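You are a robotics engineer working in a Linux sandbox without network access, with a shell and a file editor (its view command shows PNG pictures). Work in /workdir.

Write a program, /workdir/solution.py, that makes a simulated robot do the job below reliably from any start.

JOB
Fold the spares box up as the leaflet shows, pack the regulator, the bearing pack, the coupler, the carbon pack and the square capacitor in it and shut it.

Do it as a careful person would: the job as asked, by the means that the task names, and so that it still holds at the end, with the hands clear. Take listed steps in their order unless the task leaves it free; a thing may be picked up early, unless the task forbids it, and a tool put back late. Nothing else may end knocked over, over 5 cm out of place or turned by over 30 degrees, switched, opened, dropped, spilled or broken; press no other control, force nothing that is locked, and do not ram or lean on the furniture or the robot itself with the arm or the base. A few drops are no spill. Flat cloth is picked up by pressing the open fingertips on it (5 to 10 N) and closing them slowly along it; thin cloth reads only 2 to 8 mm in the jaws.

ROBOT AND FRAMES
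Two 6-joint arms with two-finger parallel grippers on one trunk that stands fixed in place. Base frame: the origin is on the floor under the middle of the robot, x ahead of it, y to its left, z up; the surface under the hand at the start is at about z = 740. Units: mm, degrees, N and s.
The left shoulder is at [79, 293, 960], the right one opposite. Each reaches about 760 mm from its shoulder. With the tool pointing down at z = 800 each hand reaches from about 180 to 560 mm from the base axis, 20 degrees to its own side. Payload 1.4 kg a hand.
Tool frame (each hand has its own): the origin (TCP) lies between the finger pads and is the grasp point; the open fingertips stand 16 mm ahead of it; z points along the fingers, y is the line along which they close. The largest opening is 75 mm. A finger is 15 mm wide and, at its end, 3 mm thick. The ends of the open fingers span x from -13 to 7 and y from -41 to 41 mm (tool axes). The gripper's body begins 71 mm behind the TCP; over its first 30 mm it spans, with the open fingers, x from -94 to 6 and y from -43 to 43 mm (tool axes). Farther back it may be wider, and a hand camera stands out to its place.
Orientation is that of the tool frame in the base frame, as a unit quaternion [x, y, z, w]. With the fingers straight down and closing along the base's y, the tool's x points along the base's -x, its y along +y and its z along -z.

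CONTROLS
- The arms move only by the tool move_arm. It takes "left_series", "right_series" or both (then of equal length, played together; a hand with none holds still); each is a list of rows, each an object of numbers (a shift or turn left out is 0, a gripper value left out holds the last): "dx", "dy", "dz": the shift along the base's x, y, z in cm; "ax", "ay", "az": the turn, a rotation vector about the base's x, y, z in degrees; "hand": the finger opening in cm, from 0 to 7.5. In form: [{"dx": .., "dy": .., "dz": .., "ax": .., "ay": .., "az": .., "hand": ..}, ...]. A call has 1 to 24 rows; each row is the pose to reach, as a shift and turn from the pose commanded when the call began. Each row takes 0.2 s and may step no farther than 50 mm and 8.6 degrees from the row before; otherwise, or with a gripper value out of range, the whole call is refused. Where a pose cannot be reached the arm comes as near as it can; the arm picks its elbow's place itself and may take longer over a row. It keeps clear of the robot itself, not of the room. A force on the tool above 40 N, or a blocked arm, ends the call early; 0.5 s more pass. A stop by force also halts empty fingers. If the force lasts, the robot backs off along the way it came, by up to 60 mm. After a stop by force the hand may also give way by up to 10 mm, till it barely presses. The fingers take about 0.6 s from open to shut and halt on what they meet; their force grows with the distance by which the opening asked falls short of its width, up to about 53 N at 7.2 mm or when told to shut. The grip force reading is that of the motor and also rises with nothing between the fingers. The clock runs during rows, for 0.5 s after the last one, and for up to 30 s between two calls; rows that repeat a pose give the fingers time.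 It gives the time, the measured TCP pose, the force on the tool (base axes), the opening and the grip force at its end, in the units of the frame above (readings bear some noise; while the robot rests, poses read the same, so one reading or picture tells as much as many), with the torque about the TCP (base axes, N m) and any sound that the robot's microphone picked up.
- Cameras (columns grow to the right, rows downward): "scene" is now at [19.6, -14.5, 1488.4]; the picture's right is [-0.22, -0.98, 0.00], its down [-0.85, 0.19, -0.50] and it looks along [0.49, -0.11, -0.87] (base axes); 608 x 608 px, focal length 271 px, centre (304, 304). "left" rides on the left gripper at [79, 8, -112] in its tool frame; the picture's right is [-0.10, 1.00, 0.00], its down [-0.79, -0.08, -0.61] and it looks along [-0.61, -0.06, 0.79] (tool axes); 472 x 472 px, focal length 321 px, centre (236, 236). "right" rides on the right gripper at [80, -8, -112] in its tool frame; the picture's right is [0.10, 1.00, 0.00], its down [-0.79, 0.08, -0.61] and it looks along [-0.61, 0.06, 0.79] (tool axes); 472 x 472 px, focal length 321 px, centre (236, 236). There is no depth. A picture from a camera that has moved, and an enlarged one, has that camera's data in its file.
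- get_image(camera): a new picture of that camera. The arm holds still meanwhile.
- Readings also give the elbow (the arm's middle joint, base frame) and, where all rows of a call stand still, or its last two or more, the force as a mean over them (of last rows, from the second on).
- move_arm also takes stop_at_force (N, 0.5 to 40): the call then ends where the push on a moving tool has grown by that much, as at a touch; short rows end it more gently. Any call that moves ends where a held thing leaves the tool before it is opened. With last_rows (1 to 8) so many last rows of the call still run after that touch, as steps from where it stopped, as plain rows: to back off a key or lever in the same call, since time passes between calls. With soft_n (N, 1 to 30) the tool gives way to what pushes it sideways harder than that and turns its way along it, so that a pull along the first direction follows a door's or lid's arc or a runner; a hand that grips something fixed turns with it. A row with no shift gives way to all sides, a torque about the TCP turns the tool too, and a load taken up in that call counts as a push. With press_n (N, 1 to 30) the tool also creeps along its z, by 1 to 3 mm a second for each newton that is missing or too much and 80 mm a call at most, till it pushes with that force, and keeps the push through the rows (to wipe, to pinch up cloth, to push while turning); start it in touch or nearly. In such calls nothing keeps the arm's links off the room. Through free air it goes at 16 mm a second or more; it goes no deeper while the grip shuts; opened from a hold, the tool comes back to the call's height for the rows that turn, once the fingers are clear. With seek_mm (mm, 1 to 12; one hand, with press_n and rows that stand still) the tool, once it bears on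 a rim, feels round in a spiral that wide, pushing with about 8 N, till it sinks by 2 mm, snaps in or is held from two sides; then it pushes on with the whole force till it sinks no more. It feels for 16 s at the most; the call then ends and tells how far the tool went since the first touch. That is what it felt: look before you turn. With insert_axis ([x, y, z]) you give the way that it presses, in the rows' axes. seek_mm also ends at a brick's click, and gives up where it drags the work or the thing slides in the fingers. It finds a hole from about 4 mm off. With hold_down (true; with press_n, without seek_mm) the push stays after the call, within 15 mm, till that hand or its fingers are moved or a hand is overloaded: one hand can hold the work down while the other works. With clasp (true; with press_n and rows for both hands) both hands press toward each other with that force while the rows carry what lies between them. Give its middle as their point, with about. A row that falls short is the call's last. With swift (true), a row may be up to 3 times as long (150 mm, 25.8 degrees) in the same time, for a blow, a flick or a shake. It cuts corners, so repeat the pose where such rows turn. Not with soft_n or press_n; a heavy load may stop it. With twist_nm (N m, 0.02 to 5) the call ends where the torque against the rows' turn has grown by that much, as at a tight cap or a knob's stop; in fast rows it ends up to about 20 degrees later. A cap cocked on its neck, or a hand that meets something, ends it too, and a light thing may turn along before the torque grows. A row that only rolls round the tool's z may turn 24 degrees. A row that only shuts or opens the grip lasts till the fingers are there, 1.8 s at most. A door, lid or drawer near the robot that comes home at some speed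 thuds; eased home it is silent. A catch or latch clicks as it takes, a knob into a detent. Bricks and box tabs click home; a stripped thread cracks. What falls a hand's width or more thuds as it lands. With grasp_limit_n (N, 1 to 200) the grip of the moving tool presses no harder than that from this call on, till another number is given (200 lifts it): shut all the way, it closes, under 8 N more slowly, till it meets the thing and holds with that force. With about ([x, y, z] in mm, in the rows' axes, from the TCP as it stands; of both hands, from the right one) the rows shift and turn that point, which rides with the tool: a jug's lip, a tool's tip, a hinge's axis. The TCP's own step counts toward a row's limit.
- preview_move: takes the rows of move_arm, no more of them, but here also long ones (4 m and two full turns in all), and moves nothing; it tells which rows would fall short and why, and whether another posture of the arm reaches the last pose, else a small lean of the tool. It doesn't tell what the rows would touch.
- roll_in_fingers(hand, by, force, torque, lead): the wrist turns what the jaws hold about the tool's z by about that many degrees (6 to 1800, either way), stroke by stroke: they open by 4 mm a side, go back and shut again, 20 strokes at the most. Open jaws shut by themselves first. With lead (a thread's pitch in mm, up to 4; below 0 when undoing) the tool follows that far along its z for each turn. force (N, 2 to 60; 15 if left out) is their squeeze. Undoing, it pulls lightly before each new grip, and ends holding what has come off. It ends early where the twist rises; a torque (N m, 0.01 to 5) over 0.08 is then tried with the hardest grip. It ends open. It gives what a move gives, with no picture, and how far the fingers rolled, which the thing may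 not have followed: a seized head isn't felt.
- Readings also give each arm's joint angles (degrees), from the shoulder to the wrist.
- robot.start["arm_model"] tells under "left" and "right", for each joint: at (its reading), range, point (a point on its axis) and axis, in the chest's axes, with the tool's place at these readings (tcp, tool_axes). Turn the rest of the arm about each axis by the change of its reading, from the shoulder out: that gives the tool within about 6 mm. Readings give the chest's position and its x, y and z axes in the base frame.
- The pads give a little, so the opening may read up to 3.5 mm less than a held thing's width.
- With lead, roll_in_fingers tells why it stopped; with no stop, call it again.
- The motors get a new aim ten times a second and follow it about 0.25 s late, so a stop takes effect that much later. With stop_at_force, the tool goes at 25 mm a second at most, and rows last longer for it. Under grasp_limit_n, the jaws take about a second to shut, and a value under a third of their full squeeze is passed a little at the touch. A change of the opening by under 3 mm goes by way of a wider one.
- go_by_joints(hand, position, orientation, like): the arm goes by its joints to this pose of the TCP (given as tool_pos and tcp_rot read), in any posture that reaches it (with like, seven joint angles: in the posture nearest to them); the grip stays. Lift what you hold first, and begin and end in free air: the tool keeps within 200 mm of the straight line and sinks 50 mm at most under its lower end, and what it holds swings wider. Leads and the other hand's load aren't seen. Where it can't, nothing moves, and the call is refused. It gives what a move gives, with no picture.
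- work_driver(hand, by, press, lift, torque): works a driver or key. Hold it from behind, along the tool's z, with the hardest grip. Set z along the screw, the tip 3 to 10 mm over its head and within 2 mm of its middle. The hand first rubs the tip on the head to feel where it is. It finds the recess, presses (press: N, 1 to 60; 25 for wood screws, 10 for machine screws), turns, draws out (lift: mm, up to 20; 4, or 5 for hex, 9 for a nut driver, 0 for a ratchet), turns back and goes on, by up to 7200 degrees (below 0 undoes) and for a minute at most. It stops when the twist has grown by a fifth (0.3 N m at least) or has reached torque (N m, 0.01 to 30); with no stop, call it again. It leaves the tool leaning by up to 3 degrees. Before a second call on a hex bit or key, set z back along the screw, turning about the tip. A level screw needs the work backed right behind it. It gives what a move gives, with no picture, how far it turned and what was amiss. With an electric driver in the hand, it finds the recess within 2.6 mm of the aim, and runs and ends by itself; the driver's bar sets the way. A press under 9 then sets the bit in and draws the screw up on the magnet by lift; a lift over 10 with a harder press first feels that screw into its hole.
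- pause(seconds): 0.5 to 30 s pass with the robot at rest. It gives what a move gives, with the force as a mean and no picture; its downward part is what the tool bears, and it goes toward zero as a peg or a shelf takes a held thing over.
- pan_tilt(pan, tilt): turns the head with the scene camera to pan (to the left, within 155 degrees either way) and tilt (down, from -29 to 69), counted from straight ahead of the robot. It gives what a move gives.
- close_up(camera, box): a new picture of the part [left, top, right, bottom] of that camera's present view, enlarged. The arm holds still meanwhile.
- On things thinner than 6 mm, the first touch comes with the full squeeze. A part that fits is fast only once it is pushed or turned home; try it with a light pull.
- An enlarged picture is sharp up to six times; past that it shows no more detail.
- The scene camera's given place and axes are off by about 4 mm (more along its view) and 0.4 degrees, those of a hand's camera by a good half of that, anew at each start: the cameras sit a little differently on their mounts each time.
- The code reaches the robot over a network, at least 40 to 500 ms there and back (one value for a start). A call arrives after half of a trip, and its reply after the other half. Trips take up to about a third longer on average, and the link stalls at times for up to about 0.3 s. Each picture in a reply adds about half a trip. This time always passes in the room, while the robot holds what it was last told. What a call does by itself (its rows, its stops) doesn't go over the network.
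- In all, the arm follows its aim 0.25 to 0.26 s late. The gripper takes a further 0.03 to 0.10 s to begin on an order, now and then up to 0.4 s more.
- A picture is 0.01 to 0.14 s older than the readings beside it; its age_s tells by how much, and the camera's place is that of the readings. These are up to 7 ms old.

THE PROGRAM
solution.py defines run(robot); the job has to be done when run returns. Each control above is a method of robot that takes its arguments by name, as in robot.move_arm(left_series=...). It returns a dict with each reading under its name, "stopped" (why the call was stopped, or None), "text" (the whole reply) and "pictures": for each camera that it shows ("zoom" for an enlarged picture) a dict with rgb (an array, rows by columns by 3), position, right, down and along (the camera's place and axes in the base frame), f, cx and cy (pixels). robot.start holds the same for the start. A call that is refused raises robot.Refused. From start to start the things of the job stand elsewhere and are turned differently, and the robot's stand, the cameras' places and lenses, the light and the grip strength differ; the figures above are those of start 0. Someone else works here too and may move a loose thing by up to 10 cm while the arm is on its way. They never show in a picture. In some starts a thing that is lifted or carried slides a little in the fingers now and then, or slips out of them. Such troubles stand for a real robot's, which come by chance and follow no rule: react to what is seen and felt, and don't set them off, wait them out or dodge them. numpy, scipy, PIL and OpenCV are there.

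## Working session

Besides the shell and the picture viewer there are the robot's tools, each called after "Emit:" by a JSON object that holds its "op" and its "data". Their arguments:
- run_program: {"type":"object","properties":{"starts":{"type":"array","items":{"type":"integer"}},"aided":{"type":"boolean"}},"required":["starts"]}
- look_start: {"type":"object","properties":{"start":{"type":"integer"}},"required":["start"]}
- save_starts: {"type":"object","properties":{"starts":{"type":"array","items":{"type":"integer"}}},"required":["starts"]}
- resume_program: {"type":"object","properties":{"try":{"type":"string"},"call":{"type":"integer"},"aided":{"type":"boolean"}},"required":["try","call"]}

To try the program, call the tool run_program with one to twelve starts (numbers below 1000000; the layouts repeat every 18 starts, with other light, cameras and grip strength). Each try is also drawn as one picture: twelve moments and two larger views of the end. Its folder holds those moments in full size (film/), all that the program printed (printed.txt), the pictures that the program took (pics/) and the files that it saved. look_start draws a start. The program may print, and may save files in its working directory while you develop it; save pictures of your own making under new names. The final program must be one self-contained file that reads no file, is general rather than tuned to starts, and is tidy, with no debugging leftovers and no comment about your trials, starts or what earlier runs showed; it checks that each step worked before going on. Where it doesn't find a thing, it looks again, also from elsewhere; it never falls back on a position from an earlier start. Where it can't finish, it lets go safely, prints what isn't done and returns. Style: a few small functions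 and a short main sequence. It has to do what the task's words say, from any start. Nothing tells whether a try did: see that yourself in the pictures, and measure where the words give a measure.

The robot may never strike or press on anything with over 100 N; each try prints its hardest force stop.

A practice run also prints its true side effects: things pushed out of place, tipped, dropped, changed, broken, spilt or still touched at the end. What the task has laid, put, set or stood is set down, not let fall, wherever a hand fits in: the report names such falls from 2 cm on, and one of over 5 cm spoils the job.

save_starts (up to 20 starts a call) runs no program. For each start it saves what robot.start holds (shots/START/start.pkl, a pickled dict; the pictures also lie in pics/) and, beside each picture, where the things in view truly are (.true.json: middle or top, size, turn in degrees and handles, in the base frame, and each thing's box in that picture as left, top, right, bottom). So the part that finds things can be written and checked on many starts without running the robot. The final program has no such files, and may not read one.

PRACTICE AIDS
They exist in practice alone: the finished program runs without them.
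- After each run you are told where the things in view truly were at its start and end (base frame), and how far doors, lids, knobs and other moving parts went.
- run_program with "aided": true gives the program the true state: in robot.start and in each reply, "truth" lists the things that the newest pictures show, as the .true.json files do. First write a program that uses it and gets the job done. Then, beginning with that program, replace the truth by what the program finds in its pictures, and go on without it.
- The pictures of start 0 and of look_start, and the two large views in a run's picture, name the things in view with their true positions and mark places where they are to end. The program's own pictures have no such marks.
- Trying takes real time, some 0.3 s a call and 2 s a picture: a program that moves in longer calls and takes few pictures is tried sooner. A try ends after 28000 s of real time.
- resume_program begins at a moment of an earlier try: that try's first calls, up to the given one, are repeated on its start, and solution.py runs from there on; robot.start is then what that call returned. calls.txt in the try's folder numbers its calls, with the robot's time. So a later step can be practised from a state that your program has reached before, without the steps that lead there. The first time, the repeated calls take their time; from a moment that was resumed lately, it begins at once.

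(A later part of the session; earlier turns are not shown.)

```bash
cd /workdir; cat > tools/kin0.py <<'E'
import numpy as np, pickle
from scipy.spatial.transform import Rotation as Rot
def fk(m,q,chest=np.array([0,0,960.])):
    R=np.eye(3); t=np.zeros(3); pts=[];axs=[]
    for i in range(7):
        a=np.array(m['axis'][i]); p=np.array(m['point'][i])
        pts.append(R@p+t+chest); axs.append(R@a)
        if i==2: continue
        r=Rot.from_rotvec(a/np.linalg.norm(a)*np.radians(q[i]-m['at'][i])).as_matrix()
        t=t+R@(p-r@p); R=R@r
    return R@np.array(m['tcp'])+t+chest, R@np.array(m['tool_axes']).T, np.array(pts),np.array(axs)
if __name__=='__main__':
  np.set_printoptions(precision=2,suppress=True)
  for s in (0,1,5):
    d=pickle.load(open(f'shots/{s}/start.pkl','rb'))
    for h in ('left','right'):
        m=d['arm_model'][h]
        p,R,pts,axs=fk(m,[0,0,0,90,0,90,0])
        print(h,p,'\n',R,'\n',np.c_[pts,axs])
        p,R,_,_=fk(m,d[h+'_joint angles']); print(p,d[h+'_tool_pos'],Rot.from_matrix(R).as_quat(),d[h+'_tcp_rot'])
E
python3 tools/kin0.py | head -56
cat > solution.py <<'E'
import numpy as np, json
def run(robot):
    r=robot.move_arm(right_series=[dict(dy=-4.5*i) for i in range(1,11)],left_series=[dict(dy=2.5*i,dx=-1.5*i) for i in range(1,11)])
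    print(r['text']); print(r['pictures'].keys())
    r=robot.get_image(camera='scene')
    json.dump(r.get('truth'),open('truth.json','w'))
    r=robot.close_up(camera='scene',box=[310,150,450,290])
    for b in ([320,155,390,225],[370,175,440,245],[305,200,375,270],[355,215,425,285]):
        r=robot.close_up(camera='scene',box=b)
    print({k:v for k,v in r['pictures']['zoom'].items() if k!='rgb'}, r['pictures']['zoom']['rgb'].shape)
    r=robot.close_up(camera='scene',box=[270,240,450,420])
E
```

```text
left [ 565.29  300.09 1239.92] 
 [[-0. -0.  1.]
 [-0.  1.  0.]
 [-1.  0. -0.]] 
 [[  60.    300.    919.1     0.      0.     -1.  ]
 [  80.06  299.95  960.     -0.      1.      0.  ]
 [  80.06  299.95  960.      0.      0.      0.  ]
 [  80.01  299.93 1223.98   -0.      1.      0.  ]
 [ 324.99  299.94 1283.92   -0.      1.      0.  ]
 [ 399.    300.   1323.47    0.     -0.      1.  ]
 [ 434.22  300.07 1283.94   -1.     -0.      0.  ]]
[362.72 164.67 950.83] [362.9, 164.6, 951.3] [0.01 1.   0.   0.01] [0.005, 1.0, 0.003, 0.012]
right [ 565.31 -300.01 1240.02] 
 [[-0.  0.  1.]
 [ 0.  1.  0.]
 [-1.  0. -0.]] 
 [[  60.   -300.    919.1     0.      0.      1.  ]
 [  79.96 -299.96  960.     -0.      1.      0.  ]
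 [  79.96 -299.96  960.      0.      0.      0.  ]
 [  80.02 -299.95 1223.98   -0.      1.      0.  ]
 [ 325.01 -299.95 1283.96   -0.      1.      0.  ]
 [ 398.95 -300.   1323.48   -0.      0.     -1.  ]
 [ 434.22 -299.97 1283.97    1.      0.     -0.  ]]
[ 362.42 -216.43  950.69] [362.5, -216.4, 950.3] [-0.01  1.    0.    0.01] [-0.005, 1.0, 0.004, 0.006]
left [ 565.31  299.98 1239.9 ] 
 [[-0. -0.  1.]
 [-0.  1.  0.]
 [-1. -0. -0.]] 
 [[  60.    300.    919.1     0.      0.     -1.  ]
 [  80.04  299.95  960.      0.      1.      0.  ]
 [  80.04  299.95  960.      0.      0.      0.  ]
 [  80.    299.96 1224.04    0.      1.     -0.  ]
 [ 325.02  299.93 1283.96    0.      1.     -0.  ]
 [ 399.02  300.02 1323.43    0.     -0.      1.  ]
 [ 434.33  300.01 1283.95   -1.     -0.      0.  ]]
[319.53 340.65 949.  ] [319.6, 340.5, 949.3] [0.01 1.   0.01 0.  ] [0.005, 1.0, 0.009, 0.003]
right [ 565.22 -299.96 1240.04] 
 [[ 0. -0.  1.]
 [-0.  1.  0.]
 [-1. -0.  0.]] 
 [[  60.   -300.    919.1     0.      0.      1.  ]
 [  79.96 -299.94  960.     -0.      1.      0.  ]
 [  79.96 -299.94  960.      0.      0.      0.  ]
 [  79.99 -300.02 1224.04   -0.      1.      0.  ]
 [ 324.97 -299.98 1283.98   -0.      1.     -0.  ]
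 [ 398.94 -299.96 1323.52    0.     -0.     -1.  ]
 [ 434.19 -299.99 1284.      1.      0.      0.  ]]
[269.05  29.56 951.91] [269.2, 29.3, 951.8] [-0.01  1.    0.01 -0.  ] [-0.01, 1.0, 0.011, -0.001]
left [ 565.31  300.01 1240.06] 
 [[ 0. -0.  1.]
 [-0.  1.  0.]
 [-1.  0.  0.]] 
 [[  60.    300.    919.1     0.      0.     -1.  ]
 [  79.97  299.97  960.      0.      1.      0.  ]
 [  79.97  299.97  960.      0.      0.      0.  ]
 [  80.01  299.95 1224.03    0.      1.      0.  ]
```

Emit:
{"op": "run_program", "data": {"starts": [1], "aided": true}}

```text
start 1: the program ran to its end; ended at 5 s after 8 calls; force stops 0; side effects: none; picture: runs/003_start1/film.png
truly, at the start (base frame, mm): spares box middle [404.0, 148.0, 741.0], turned -156.0 degrees; regulator middle [249.0, 387.0, 756.0], turned 84.0 degrees; spares box inside top [404.0, 147.0, 743.0], turned -156.0 degrees; bearing pack middle [390.0, 407.0, 749.0], turned 67.0 degrees; carbon pack middle [457.0, 584.0, 750.0], turned -24.0 degrees; square capacitor middle [427.0, 492.0, 757.0], turned -147.0 degrees; spares box inner wall middle [338.0, 294.0, 741.0], turned to 0.0 degrees (shut 90.0, open 0.0); spares box wall top middle [349.0, 270.0, 741.0], turned to -0.0 degrees (shut 90.0, open 0.0); spares box right back ear middle [342.0, 5.0, 741.0], turned to 0.0 degrees (shut 90.0, open 0.0); spares box right side middle [298.0, 101.0, 741.0], turned to 0.0 degrees (shut 90.0, open 0.0); spares box front wall middle [360.0, 245.0, 741.0], turned to -0.0 degrees (shut 90.0, open 0.0); spares box left front ear middle [465.0, 293.0, 741.0], turned to -0.0 degrees (shut 90.0, open 0.0); spares box right front ear middle [254.0, 199.0, 741.0], turned to -0.0 degrees (shut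 90.0, open 0.0); spares box right lid wing middle [393.0, -86.0, 741.0], turned to 0.0 degrees (shut 90.0, open 0.0); spares box back wall middle [447.0, 52.0, 741.0], turned to -0.0 degrees (shut 90.0, open 0.0); spares box lid middle [488.0, -40.0, 741.0], turned to 0.0 degrees (shut 90.0, open 0.0)
truly, at the end (base frame, mm): spares box middle [404.0, 148.0, 741.0], turned -156.0 degrees; regulator middle [249.0, 387.0, 756.0], turned 84.0 degrees; spares box inside top [404.0, 147.0, 743.0], turned -156.0 degrees; bearing pack middle [390.0, 407.0, 749.0], turned 67.0 degrees; coupler middle [367.0, 589.0, 750.0], turned -158.0 degrees; carbon pack middle [457.0, 584.0, 750.0], turned -24.0 degrees; square capacitor middle [427.0, 492.0, 757.0], turned -147.0 degrees; blue pole coil middle [507.0, -342.0, 755.0], turned -84.0 degrees; yellow pole coil middle [507.0, -264.0, 755.0], turned -95.0 degrees; spares box inner wall middle [338.0, 294.0, 741.0], turned to 0.0 degrees (shut 90.0, open 0.0); spares box wall top middle [349.0, 270.0, 741.0], turned to -0.0 degrees (shut 90.0, open 0.0); spares box right lid wing middle [393.0, -86.0, 741.0], turned to 0.0 degrees (shut 90.0, open 0.0); red pole coil middle [595.0, -342.0, 755.0], turned -82.0 degrees; stator hub middle [607.0, -470.0, 800.0], turned -90.0 degrees; red pole coil middle [595.0, -264.0, 755.0], turned -99.0 degrees; spares box front wall middle [360.0, 245.0, 741.0], turned to -0.0 degrees (shut 90.0, open 0.0)
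truly, parts that move: spares box inner wall turns from 90 (shut) to 0 (open) degrees: 0 at the start, 0 to 0 on the way, 0 at the end; spares box wall top turns from 90 (shut) to 0 (open) degrees: -0 at the start, -0 to -0 on the way, -0 at the end; spares box right back ear turns from 90 (shut) to 0 (open) degrees: 0 at the start, 0 to 0 on the way, 0 at the end; spares box right side turns from 90 (shut) to 0 (open) degrees: 0 at the start, 0 to 0 on the way, 0 at the end; spares box front wall turns from 90 (shut) to 0 (open) degrees: -0 at the start, -0 to -0 on the way, -0 at the end; spares box left front ear turns from 90 (shut) to 0 (open) degrees: -0 at the start, -0 to -0 on the way, -0 at the end; spares box right front ear turns from 90 (shut) to 0 (open) degrees: -0 at the start, -0 to -0 on the way, -0 at the end; spares box right lid wing turns from 90 (shut) to 0 (open) degrees: 0 at the start, 0 to 0 on the way, 0 at the end
clock: 2.9
left_tool_pos: [183.9, 534.1, 954.9]
left_tcp_rot: [0.038, 0.999, -0.022, -0.025]
left_ft_force: [3.0, 2.9, 2.8]
left_moment: [-0.2, 0.12, -0.12]
left_width: 75.0
left_gripper_force: 0.1
left_joint angles: [-53.4, 6.5, 0.0, 104.0, 73.1, 91.0, -57.7]
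left_elbow: [90.1, 340.0, 1222.1]
right_tool_pos: [261.8, -387.0, 947.3]
right_tcp_rot: [0.012, 1.0, 0.01, -0.019]
right_ft_force: [5.9, -2.2, 1.7]
right_moment: [-0.13, 0.02, 0.09]
right_width: 75.0
right_gripper_force: 0.0
right_joint angles: [-19.9, 0.4, 0.0, 112.2, 69.9, 89.6, -18.6]
right_elbow: [79.8, -306.9, 1224.0]
left joints allow a turn about the tool's z of: [60.0, -190.0]
right joints allow a turn about the tool's z of: [140.0, -100.0]
the left forearm leant on something, up to 31 N
chest position: [-0.2, -0.0, 959.9]
chest axes: [[1.0, 0.0001, 0.0001], [-0.0001, 1.0, 0.0], [-0.0001, 0.0, 1.0]]
head pan, tilt: [32.4, 59.3]
stops so far: 1
stopped in row 10 (left hand): the arm was blocked (forearm on something outside); the commanded pose is now the measured one
dict_keys([])
{'position': array([  11.5,   36.4, 1489.3]), 'right': array([ 5.357e-01, -8.444e-01, -1.000e-04]), 'down': array([-0.7257, -0.4604, -0.5112]), 'along': array([ 0.4316,  0.2739, -0.8595]), 'f': 1976.0, 'cx': -443.0, 'cy': 773.0, 'age_s': 0.121} (608, 608, 3)
```

```bash
cd /workdir; ls -R runs/003_start1 | head -60; cat runs/003_start1/calls.txt; python3 - <<'E'
from PIL import Image
import glob
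fs=sorted(glob.glob('/workdir/runs/003_start1/pics/*zoom*.png'))
print(fs)
W=Image.new('RGB',(608*3,608*2))
for i,f in enumerate(fs[:6]): W.paste(Image.open(f),(608*(i%3),608*(i//3)))
W.save('/workdir/view/a.png')
E
```

```text
runs/003_start1:
calls.txt
film
film.png
pics
printed.txt
solution.py
truth.json

runs/003_start1/film:
00_0s.png
01_0s.png
02_0s.png
03_3s.png
04_3s.png
05_3s.png
06_3s.png
07_3s.png
08_3s.png
09_5s.png
10_5s.png
11_5s.png

runs/003_start1/pics:
000_left.json
000_left.png
000_right.json
000_right.png
000_scene.json
000_scene.png
002_scene.json
002_scene.png
003_zoom.json
003_zoom.png
004_zoom.json
004_zoom.png
005_zoom.json
005_zoom.png
006_zoom.json
006_zoom.png
007_zoom.json
007_zoom.png
008_zoom.json
008_zoom.png
1 2.9 s move_arm
2 3.1 s get_image
3 3.5 s close_up
4 3.8 s close_up
5 4.1 s close_up
6 4.5 s close_up
7 4.8 s close_up
8 5.2 s close_up
['/workdir/runs/003_start1/pics/003_zoom.png', '/workdir/runs/003_start1/pics/004_zoom.png', '/workdir/runs/003_start1/pics/005_zoom.png', '/workdir/runs/003_start1/pics/006_zoom.png', '/workdir/runs/003_start1/pics/007_zoom.png', '/workdir/runs/003_start1/pics/008_zoom.png']
```

View /workdir/view/a.png

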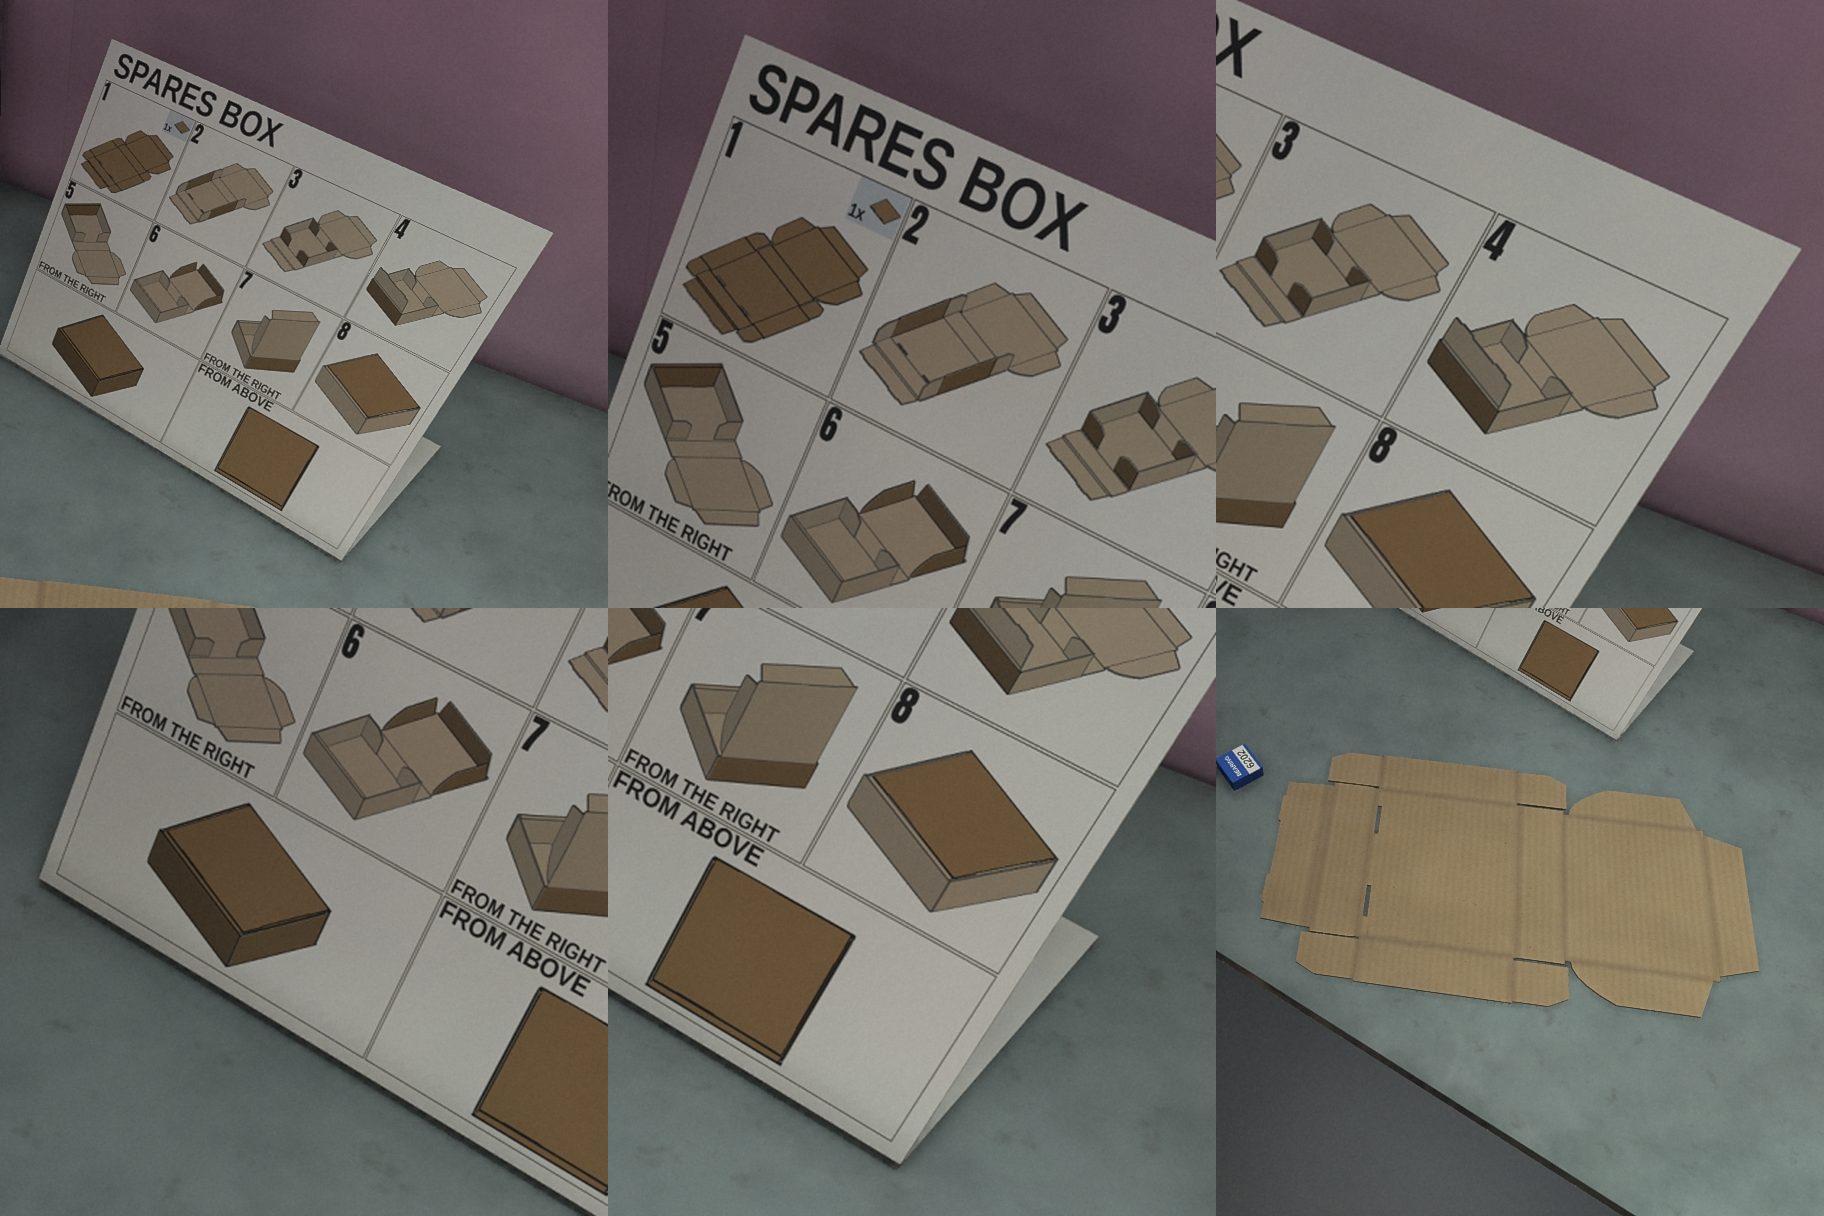

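```bash
cd /workdir; cat > tools/u.py <<'E'
import numpy as np, json, cv2, glob
from PIL import Image
np.set_printoptions(precision=1,suppress=True,linewidth=180)
def load(f):
    f=f[:-4] if f.endswith('.png') else f
    p={k:(np.array(v) if isinstance(v,list) else v) for k,v in json.load(open(f+'.json')).items()}
    p['rgb']=np.array(Image.open(f+'.png').convert('RGB')); return p
def proj(p,X):
    d=np.asarray(X,float)-p['position']; z=d@p['along']
    return np.stack([p['cx']+p['f']*(d@p['right'])/z,p['cy']+p['f']*(d@p['down'])/z],-1)
def ray(p,u,v): return p['along']+p['right']*(u-p['cx'])/p['f']+p['down']*(v-p['cy'])/p['f']
def onz(p,u,v,z):
    r=ray(p,u,v); return p['position']+r*(z-p['position'][2])/r[2]
def rect(p,o,ex,ey,xr,yr,s):
    xs=np.arange(xr[0],xr[1],1/s); ys=np.arange(yr[1],yr[0],-1/s)
    X=np.asarray(o,float)+xs[None,:,None]*np.asarray(ex)+ys[:,None,None]*np.asarray(ey)
    uv=(proj(p,X)-0.5).astype(np.float32)
    uv[(X-p['position'])@p['along']<=0]=-1
    return cv2.remap(p['rgb'],uv[...,0],uv[...,1],cv2.INTER_CUBIC)
def grid(im,xr,yr,s,st):
    for x in range(int(np.ceil(xr[0]/st))*st,xr[1],st):
        u=int((x-xr[0])*s); cv2.line(im,(u,0),(u,10),(255,255,0)); cv2.putText(im,str(x),(u-10,22),0,0.35,(255,255,0))
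        for y in range(int(np.ceil(yr[0]/st))*st,yr[1],st): cv2.circle(im,(u,int((yr[1]-y)*s)),1,(255,255,255),-1)
    for y in range(int(np.ceil(yr[0]/st))*st,yr[1],st):
        v=int((yr[1]-y)*s); cv2.line(im,(0,v),(10,v),(255,255,0)); cv2.putText(im,str(y),(12,v+4),0,0.35,(255,255,0))
    return im
def save(im,n='a'): Image.fromarray(im).save(f'/workdir/view/{n}.png')
def mont(ims,cols,size=None,n='a',labels=None):
    ims=[np.array(Image.open(i).convert('RGB')) if isinstance(i,str) else i for i in ims]
    if size: ims=[cv2.resize(i,(size,int(size*i.shape[0]/i.shape[1])),interpolation=cv2.INTER_AREA) for i in ims]
    h=max(i.shape[0] for i in ims); w=max(i.shape[1] for i in ims)
    W=np.zeros((h*((len(ims)+cols-1)//cols),w*cols,3),np.uint8)
    for k,i in enumerate(ims):
        W[h*(k//cols):h*(k//cols)+i.shape[0],w*(k%cols):w*(k%cols)+i.shape[1]]=i
        if labels: cv2.putText(W,str(labels[k]),(w*(k%cols)+4,h*(k//cols)+16),0,0.5,(255,255,0),1)
    save(W,n)
E
python3 - <<'E'
import sys; sys.path.insert(0,'tools')
from u import *
# part geometry in the box frame, averaged over the starts
acc={}
for s in range(18):
    T={}
    for c in ('scene','left','right'):
        for t in json.load(open(f'shots/{s}/pics/000_{c}.true.json'))['things']: T[t['name']]=t
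    if s==1:
        for t in json.load(open('runs/003_start1/truth.json')): T[t['name']]=t
    b=T['spares box']; a=np.radians(b['yaw']); R=np.array([[np.cos(a),np.sin(a),0],[-np.sin(a),np.cos(a),0],[0,0,1]])
    for n,t in T.items():
        if 'moves' in t:
            acc.setdefault(n,[]).append(np.r_[R@(np.array(t['centre'])-b['centre']),R@(np.array(t['pivot'])-b['centre']),R@t['axis'],R@(np.array(t.get('handles',[b['centre']])[0])-b['centre'])])
for n,v in acc.items(): print(n,len(v),np.mean(v,0))
print([t['name'] for t in json.load(open('runs/003_start1/truth.json'))])
p=load('runs/003_start1/pics/008_zoom')
a=np.radians(-156); ex=np.array([np.cos(a),np.sin(a),0]); ey=np.array([-np.sin(a),np.cos(a),0])
im=rect(p,[404,148,743],ey,-ex,(-220,360),(-180,180),3)
save(grid(im,(-220,360),(-180,180),3,20))
E
```

```text
spares box front wall 18 [  -0.  -105.7   -0.1    0.   -81.6    0.    -1.     0.     0.     0.     0.     0. ]
spares box left side 14 [-115.7    0.2    0.   -91.4    0.2    0.     0.     1.     0.     0.     0.     0. ]
spares box wall top 16 [   0.1 -133.3   -0.1    0.1 -129.6   -0.1   -1.     0.     0.     0.     0.     0. ]
spares box left front ear 8 [-115.2 -107.3    0.  -116.2  -78.1    0.    -1.    -0.     0.  -105.5 -130.2    0. ]
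spares box back wall 18 [  0.  105.7  -0.1  -0.1  81.7  -0.1   1.   -0.    0.    0.    0.    0. ]
spares box inner wall 12 [   0.3 -160.1    0.     0.1 -136.2    0.    -1.    -0.     0.     0.3 -175.6    0. ]
spares box right side 17 [115.7   0.1  -0.1  91.6   0.   -0.1  -0.   -1.    0.    0.    0.    0. ]
spares box left back ear 14 [-115.3  105.4   -0.1 -116.1   78.3    0.     1.    -0.     0.  -105.7  125.9   -0.1]
spares box right front ear 15 [ 115.4 -107.5    0.   116.2  -78.1    0.    -1.     0.     0.   111.2 -130.1    0. ]
spares box right back ear 11 [115.3 105.3  -0.1 116.3  78.2  -0.1   1.   -0.    0.  111.1 125.9  -0.1]
spares box right lid wing 7 [104.9 209.7  -0.1  86.5 206.8  -0.1   0.   -1.    0.  118.4 220.8  -0.1]
spares box lid 10 [  0.5 206.1  -0.1   0.2 129.6  -0.1   1.   -0.    0.    0.    0.    0. ]
spares box left lid wing 3 [-104.7  209.9    0.   -86.5  206.6    0.     0.     1.     0.  -118.   220.6    0. ]
['spares box', 'regulator', 'spares box inside', 'bearing pack', 'coupler', 'carbon pack', 'square capacitor', 'blue pole coil', 'yellow pole coil', 'spares box inner wall', 'spares box wall top', 'spares box right lid wing', 'red pole coil', 'stator hub', 'red pole coil', 'spares box front wall']
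```

View /workdir/view/a.png

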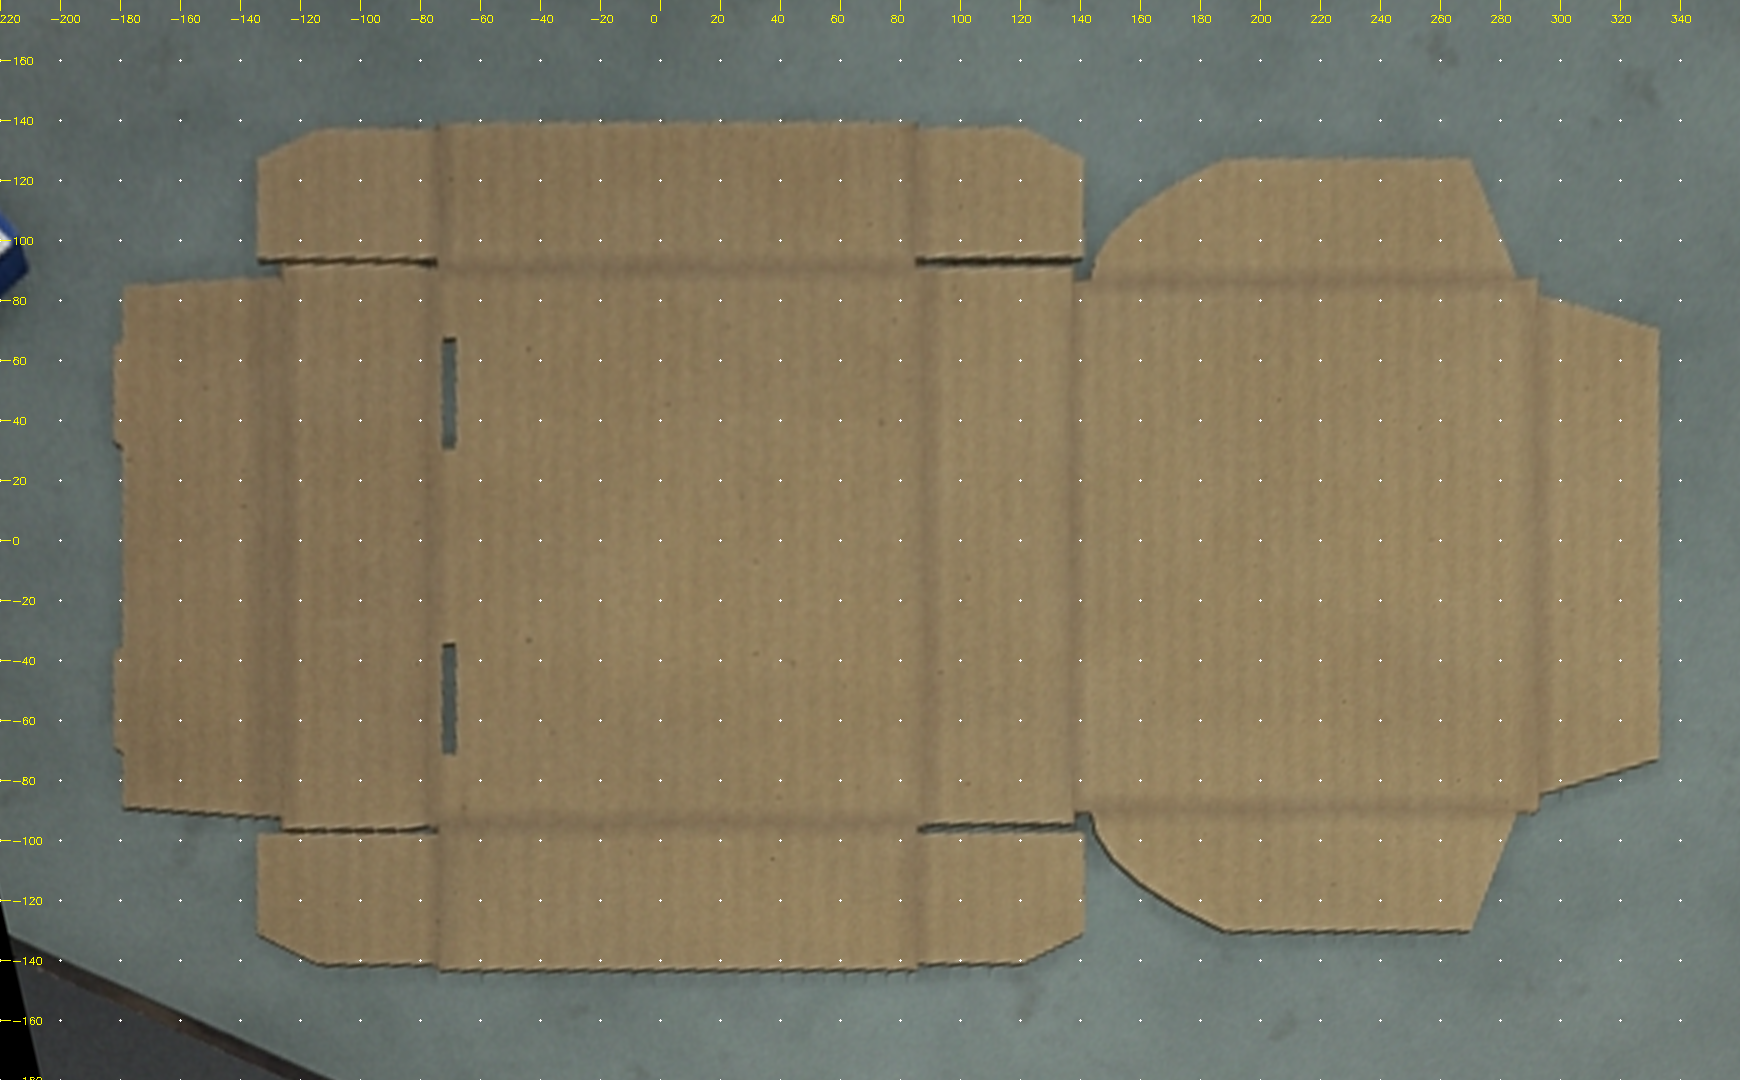

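View /workdir/runs/003_start1/film.png

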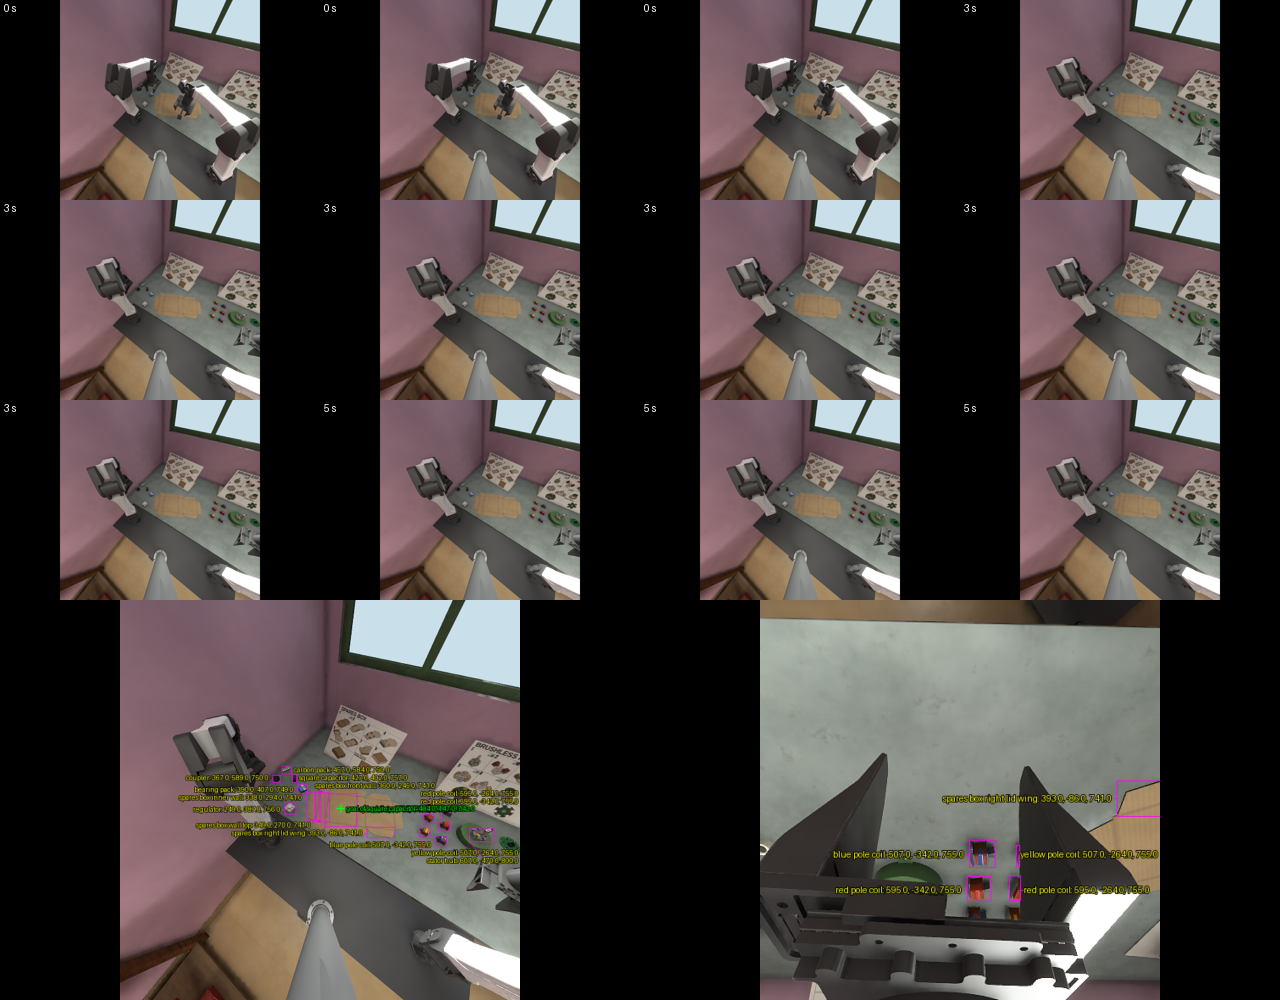

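```bash
cd /workdir; cat > tools/top.py <<'E'
import sys; sys.path.insert(0,'tools')
from u import *
H=[(0,-182),(87,-182),(89,-130),(93,-130),(94,-138),(128,-138),(138,-118),(140,-78),(140,78),(138,114),(128,134),(88,134),(110,150),(128,180),(128,261),(87,276),(83,283),(72,323),(0,323)]
OUT=np.array(H+[(-x,y) for x,y in H[::-1]],float)
ims=[]
for s in range(18):
    p=load(f'shots/{s}/pics/000_scene')
    sc=0.25
    im=rect(p,[0,0,740],[0,-1,0],[1,0,0],(-700,700),(-150,1050),sc)
    P=lambda x,y:(int((-y+700)*sc),int((1050-x)*sc))
    T={}
    for c in ('scene','left','right'):
        for t in json.load(open(f'shots/{s}/pics/000_{c}.true.json'))['things']: T[t['name']]=t
    b=T['spares box']; a=np.radians(b['yaw']); R=np.array([[np.cos(a),-np.sin(a)],[np.sin(a),np.cos(a)]])
    cv2.polylines(im,[np.array([P(*q) for q in OUT@R.T+b['centre'][:2]])],True,(255,255,0))
    for y in (300,-300): cv2.circle(im,P(60,y),4,(255,0,0),-1)
    for n,t in T.items():
        if 'spares' not in n: cv2.circle(im,P(*t['centre'][:2]),6,(0,255,255),1)
    ims.append(im)
mont(ims,5,labels=list(range(18)))
E
python3 tools/top.py
```

```text
(no output)
```

View /workdir/view/a.png

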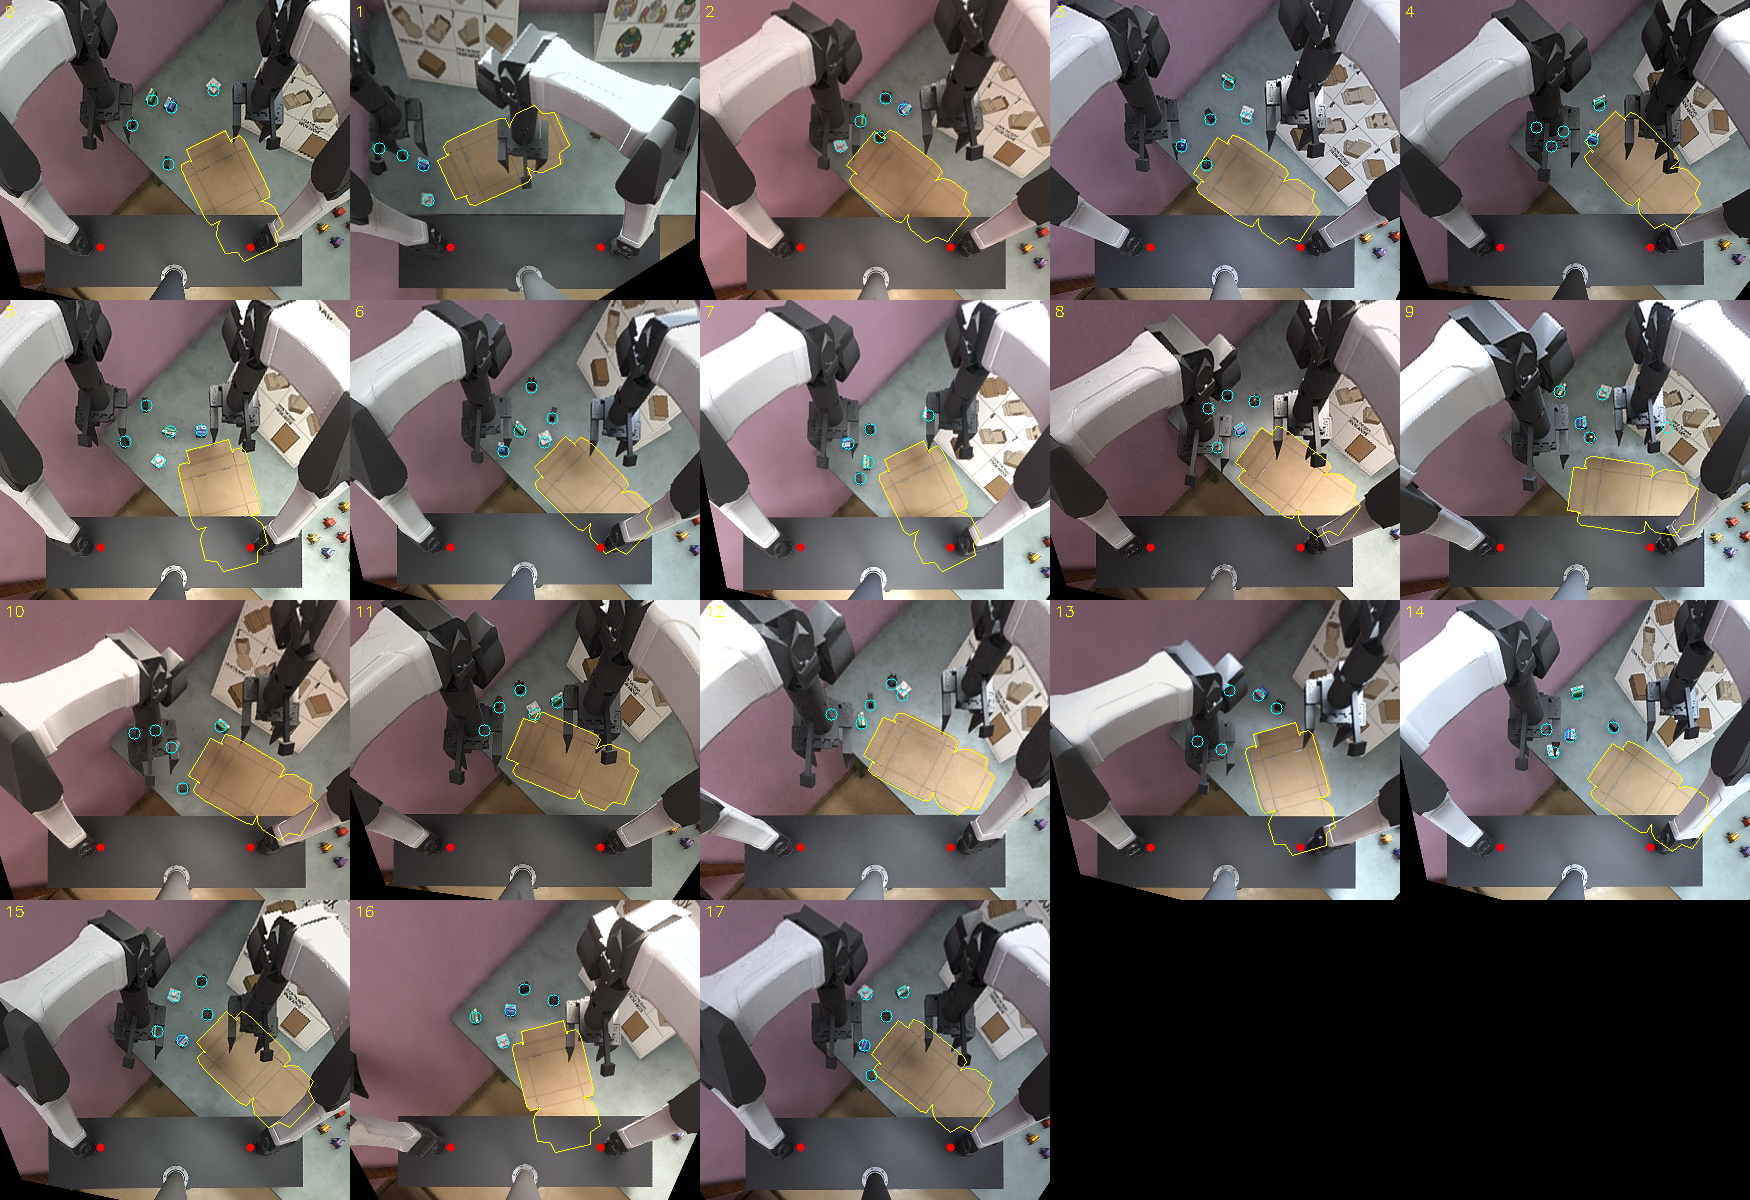

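```bash
cd /workdir; mkdir -p src; cat > src/base0.py <<'E'
import numpy as np, json, cv2
from scipy.spatial.transform import Rotation as Rot
np.set_printoptions(precision=1,suppress=True,linewidth=200)
H=('left','right')
def rot(ax,deg): 
    ax=np.asarray(ax,float); return Rot.from_rotvec(ax/np.linalg.norm(ax)*np.radians(deg)).as_matrix()
def rv(R): return np.degrees(Rot.from_matrix(R).as_rotvec())
DOWN=np.diag([-1.,1,-1]); Z=np.array([0,0,1.])
def ori(yaw,lean=0,toward=0):
    """tool down, turned by yaw, tips leaning toward the heading 'toward'"""
    t=np.radians(toward); return rot([np.sin(t),-np.cos(t),0],lean)@rot(Z,yaw)@DOWN
class Bot:
    def __init__(s,robot):
        s.robot=robot; s.r=robot.start; s.cmd={h:s.pose(h) for h in H}; s.n=0; s.log=open('log.jsonl','w')
    def pose(s,h): return np.array(s.r[h+'_tool_pos']),Rot.from_quat(s.r[h+'_tcp_rot']).as_matrix()
    def call(s,name,**k):
        r=getattr(s.robot,name)(**k); s.n+=1
        if 'left_tool_pos' in r: s.r=r
        s.last=r
        return r
    def rec(s,tag=''):
        d={k:v for k,v in s.last.items() if k not in('pictures',)}; d['n']=s.n; d['tag']=tag
        d['cmd']={h:[s.cmd[h][0].tolist(),s.cmd[h][1].tolist()] for h in H}
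        s.log.write(json.dumps(d)+'\n'); s.log.flush()
    def go(s,step=30,astep=6,grip=None,hold=0,**k):
        paths={h:k.pop(h) for h in H if h in k}
        paths={h:(p if isinstance(p,list) else [p]) for h,p in paths.items()}
        seq={h:[] for h in paths}; cur={h:s.cmd[h] for h in paths}
        for i in range(len(next(iter(paths.values())))):
            tg={h:(np.asarray(paths[h][i][0],float),paths[h][i][1]) for h in paths}
            n=max(1,*[int(np.ceil(max(np.linalg.norm(tg[h][0]-cur[h][0])/step,np.linalg.norm(rv(tg[h][1]@cur[h][1].T))/astep))) for h in paths])
            for h in paths:
                w=rv(tg[h][1]@cur[h][1].T)
                for j in range(1,n+1): seq[h].append((cur[h][0]+(tg[h][0]-cur[h][0])*j/n,Rot.from_rotvec(np.radians(w*j/n)).as_matrix()@cur[h][1]))
                cur[h]=tg[h]
        for h in seq: seq[h]+=[seq[h][-1]]*hold
        N=len(next(iter(seq.values())))
        for a in range(0,N,24):
            kw=dict(k)
            for h in seq:
                rows=[]
                for p,R in seq[h][a:a+24]:
                    d=(p-s.cmd[h][0])/10; w=rv(R@s.cmd[h][1].T)
                    row=dict(zip(('dx','dy','dz','ax','ay','az'),map(float,[*d,*w])))
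                    if grip is not None: row['hand']=(grip[h] if isinstance(grip,dict) else grip)/10
                    rows.append(row)
                kw[h+'_series']=rows
            r=s.call('move_arm',**kw)
            for h in seq: s.cmd[h]=seq[h][a:a+24][-1]
            notes=[l for l in r['text'].split('\n') if l.split(':')[0] not in r and 'joints allow' not in l]
            if notes: print('  #',s.n,notes)
            if 'commanded pose is now' in r['text']:
                for h in seq: s.cmd[h]=s.pose(h)
            s.rec()
            if r['stopped']: break
        return r
    def err(s,h):
        p,R=s.pose(h); return f"{h[0]} p{p} dp{p-s.cmd[h][0]} dr{rv(R@s.cmd[h][1].T)} F{np.array(s.r[h+'_ft_force'])}"
    def img(s,c,tag=''):
        r=s.call('get_image',camera=c); s.rec(tag); return r['pictures'][c]
    def zoom(s,X,half,tag=''):
        p=s.robot.start['pictures'].get('scene') or s.scene
        d=np.asarray(X,float)-p['position']; z=d@p['along']
        u,v=p['cx']+p['f']*(d@p['right'])/z,p['cy']+p['f']*(d@p['down'])/z; w=half*p['f']/z
        r=s.call('close_up',camera='scene',box=[int(u-w),int(v-w),int(u-w)+int(2*w),int(v-w)+int(2*w)]); s.rec(tag); return r['pictures']['zoom']
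    def truth(s): return {t['name']:t for t in (getattr(s,'last',None) or s.r).get('truth',[])}
    def state(s):
        T=s.truth(); b=T.get('spares box',{})
        return f"[{s.n}] box {b.get('centre')} {b.get('yaw')} t{b.get('tilt')} "+' '.join(f"{''.join(w[0] for w in n.split()[2:])}={t['now']:.0f}" for n,t in sorted(T.items()) if 'now' in t and abs(t['now'])>0.5)
E
cat > src/e1.py <<'E'
def run(robot):
    b=Bot(robot)
    c=np.array(b.truth()['spares box']['centre'])
    b.go(left=([300,250,950],DOWN))
    for p,R in [([420,-120,900],ori(0)),([420,-120,860],ori(0)),([400,-140,880],ori(45)),([370,-80,880],ori(90)),([400,-160,880],ori(-45)),([380,-160,880],ori(-70)),([420,-120,880],ori(20,30,20)),([420,-120,880],ori(0,25,90)),([420,-120,880],ori(0,25,-90)),([420,-120,900],ori(0))]:
        b.go(right=(p,R),hold=2); print(b.err('right'),b.r['right_joint angles'])
        b.img('right'); b.zoom(p,110)
    b.go(right=([330,-300,1000],DOWN))
    for p,R in [([390,-60,900],ori(-45)),([400,-120,880],ori(-50,25,-50)),([400,-120,860],ori(-50,45,-50)),([420,-100,880],ori(0,25,-50)),([420,-100,880],ori(40,25,-50)),([380,-140,880],ori(-100,25,-50)),([400,-120,880],ori(-50,25,-50))]:
        b.go(left=(p,R),hold=2); print(b.err('left'),b.r['left_joint angles'])
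        b.img('left'); b.zoom(p,110)
    print(b.last['text'])
E
cat src/base0.py src/e1.py > solution.py
```

```text
(no output)
```

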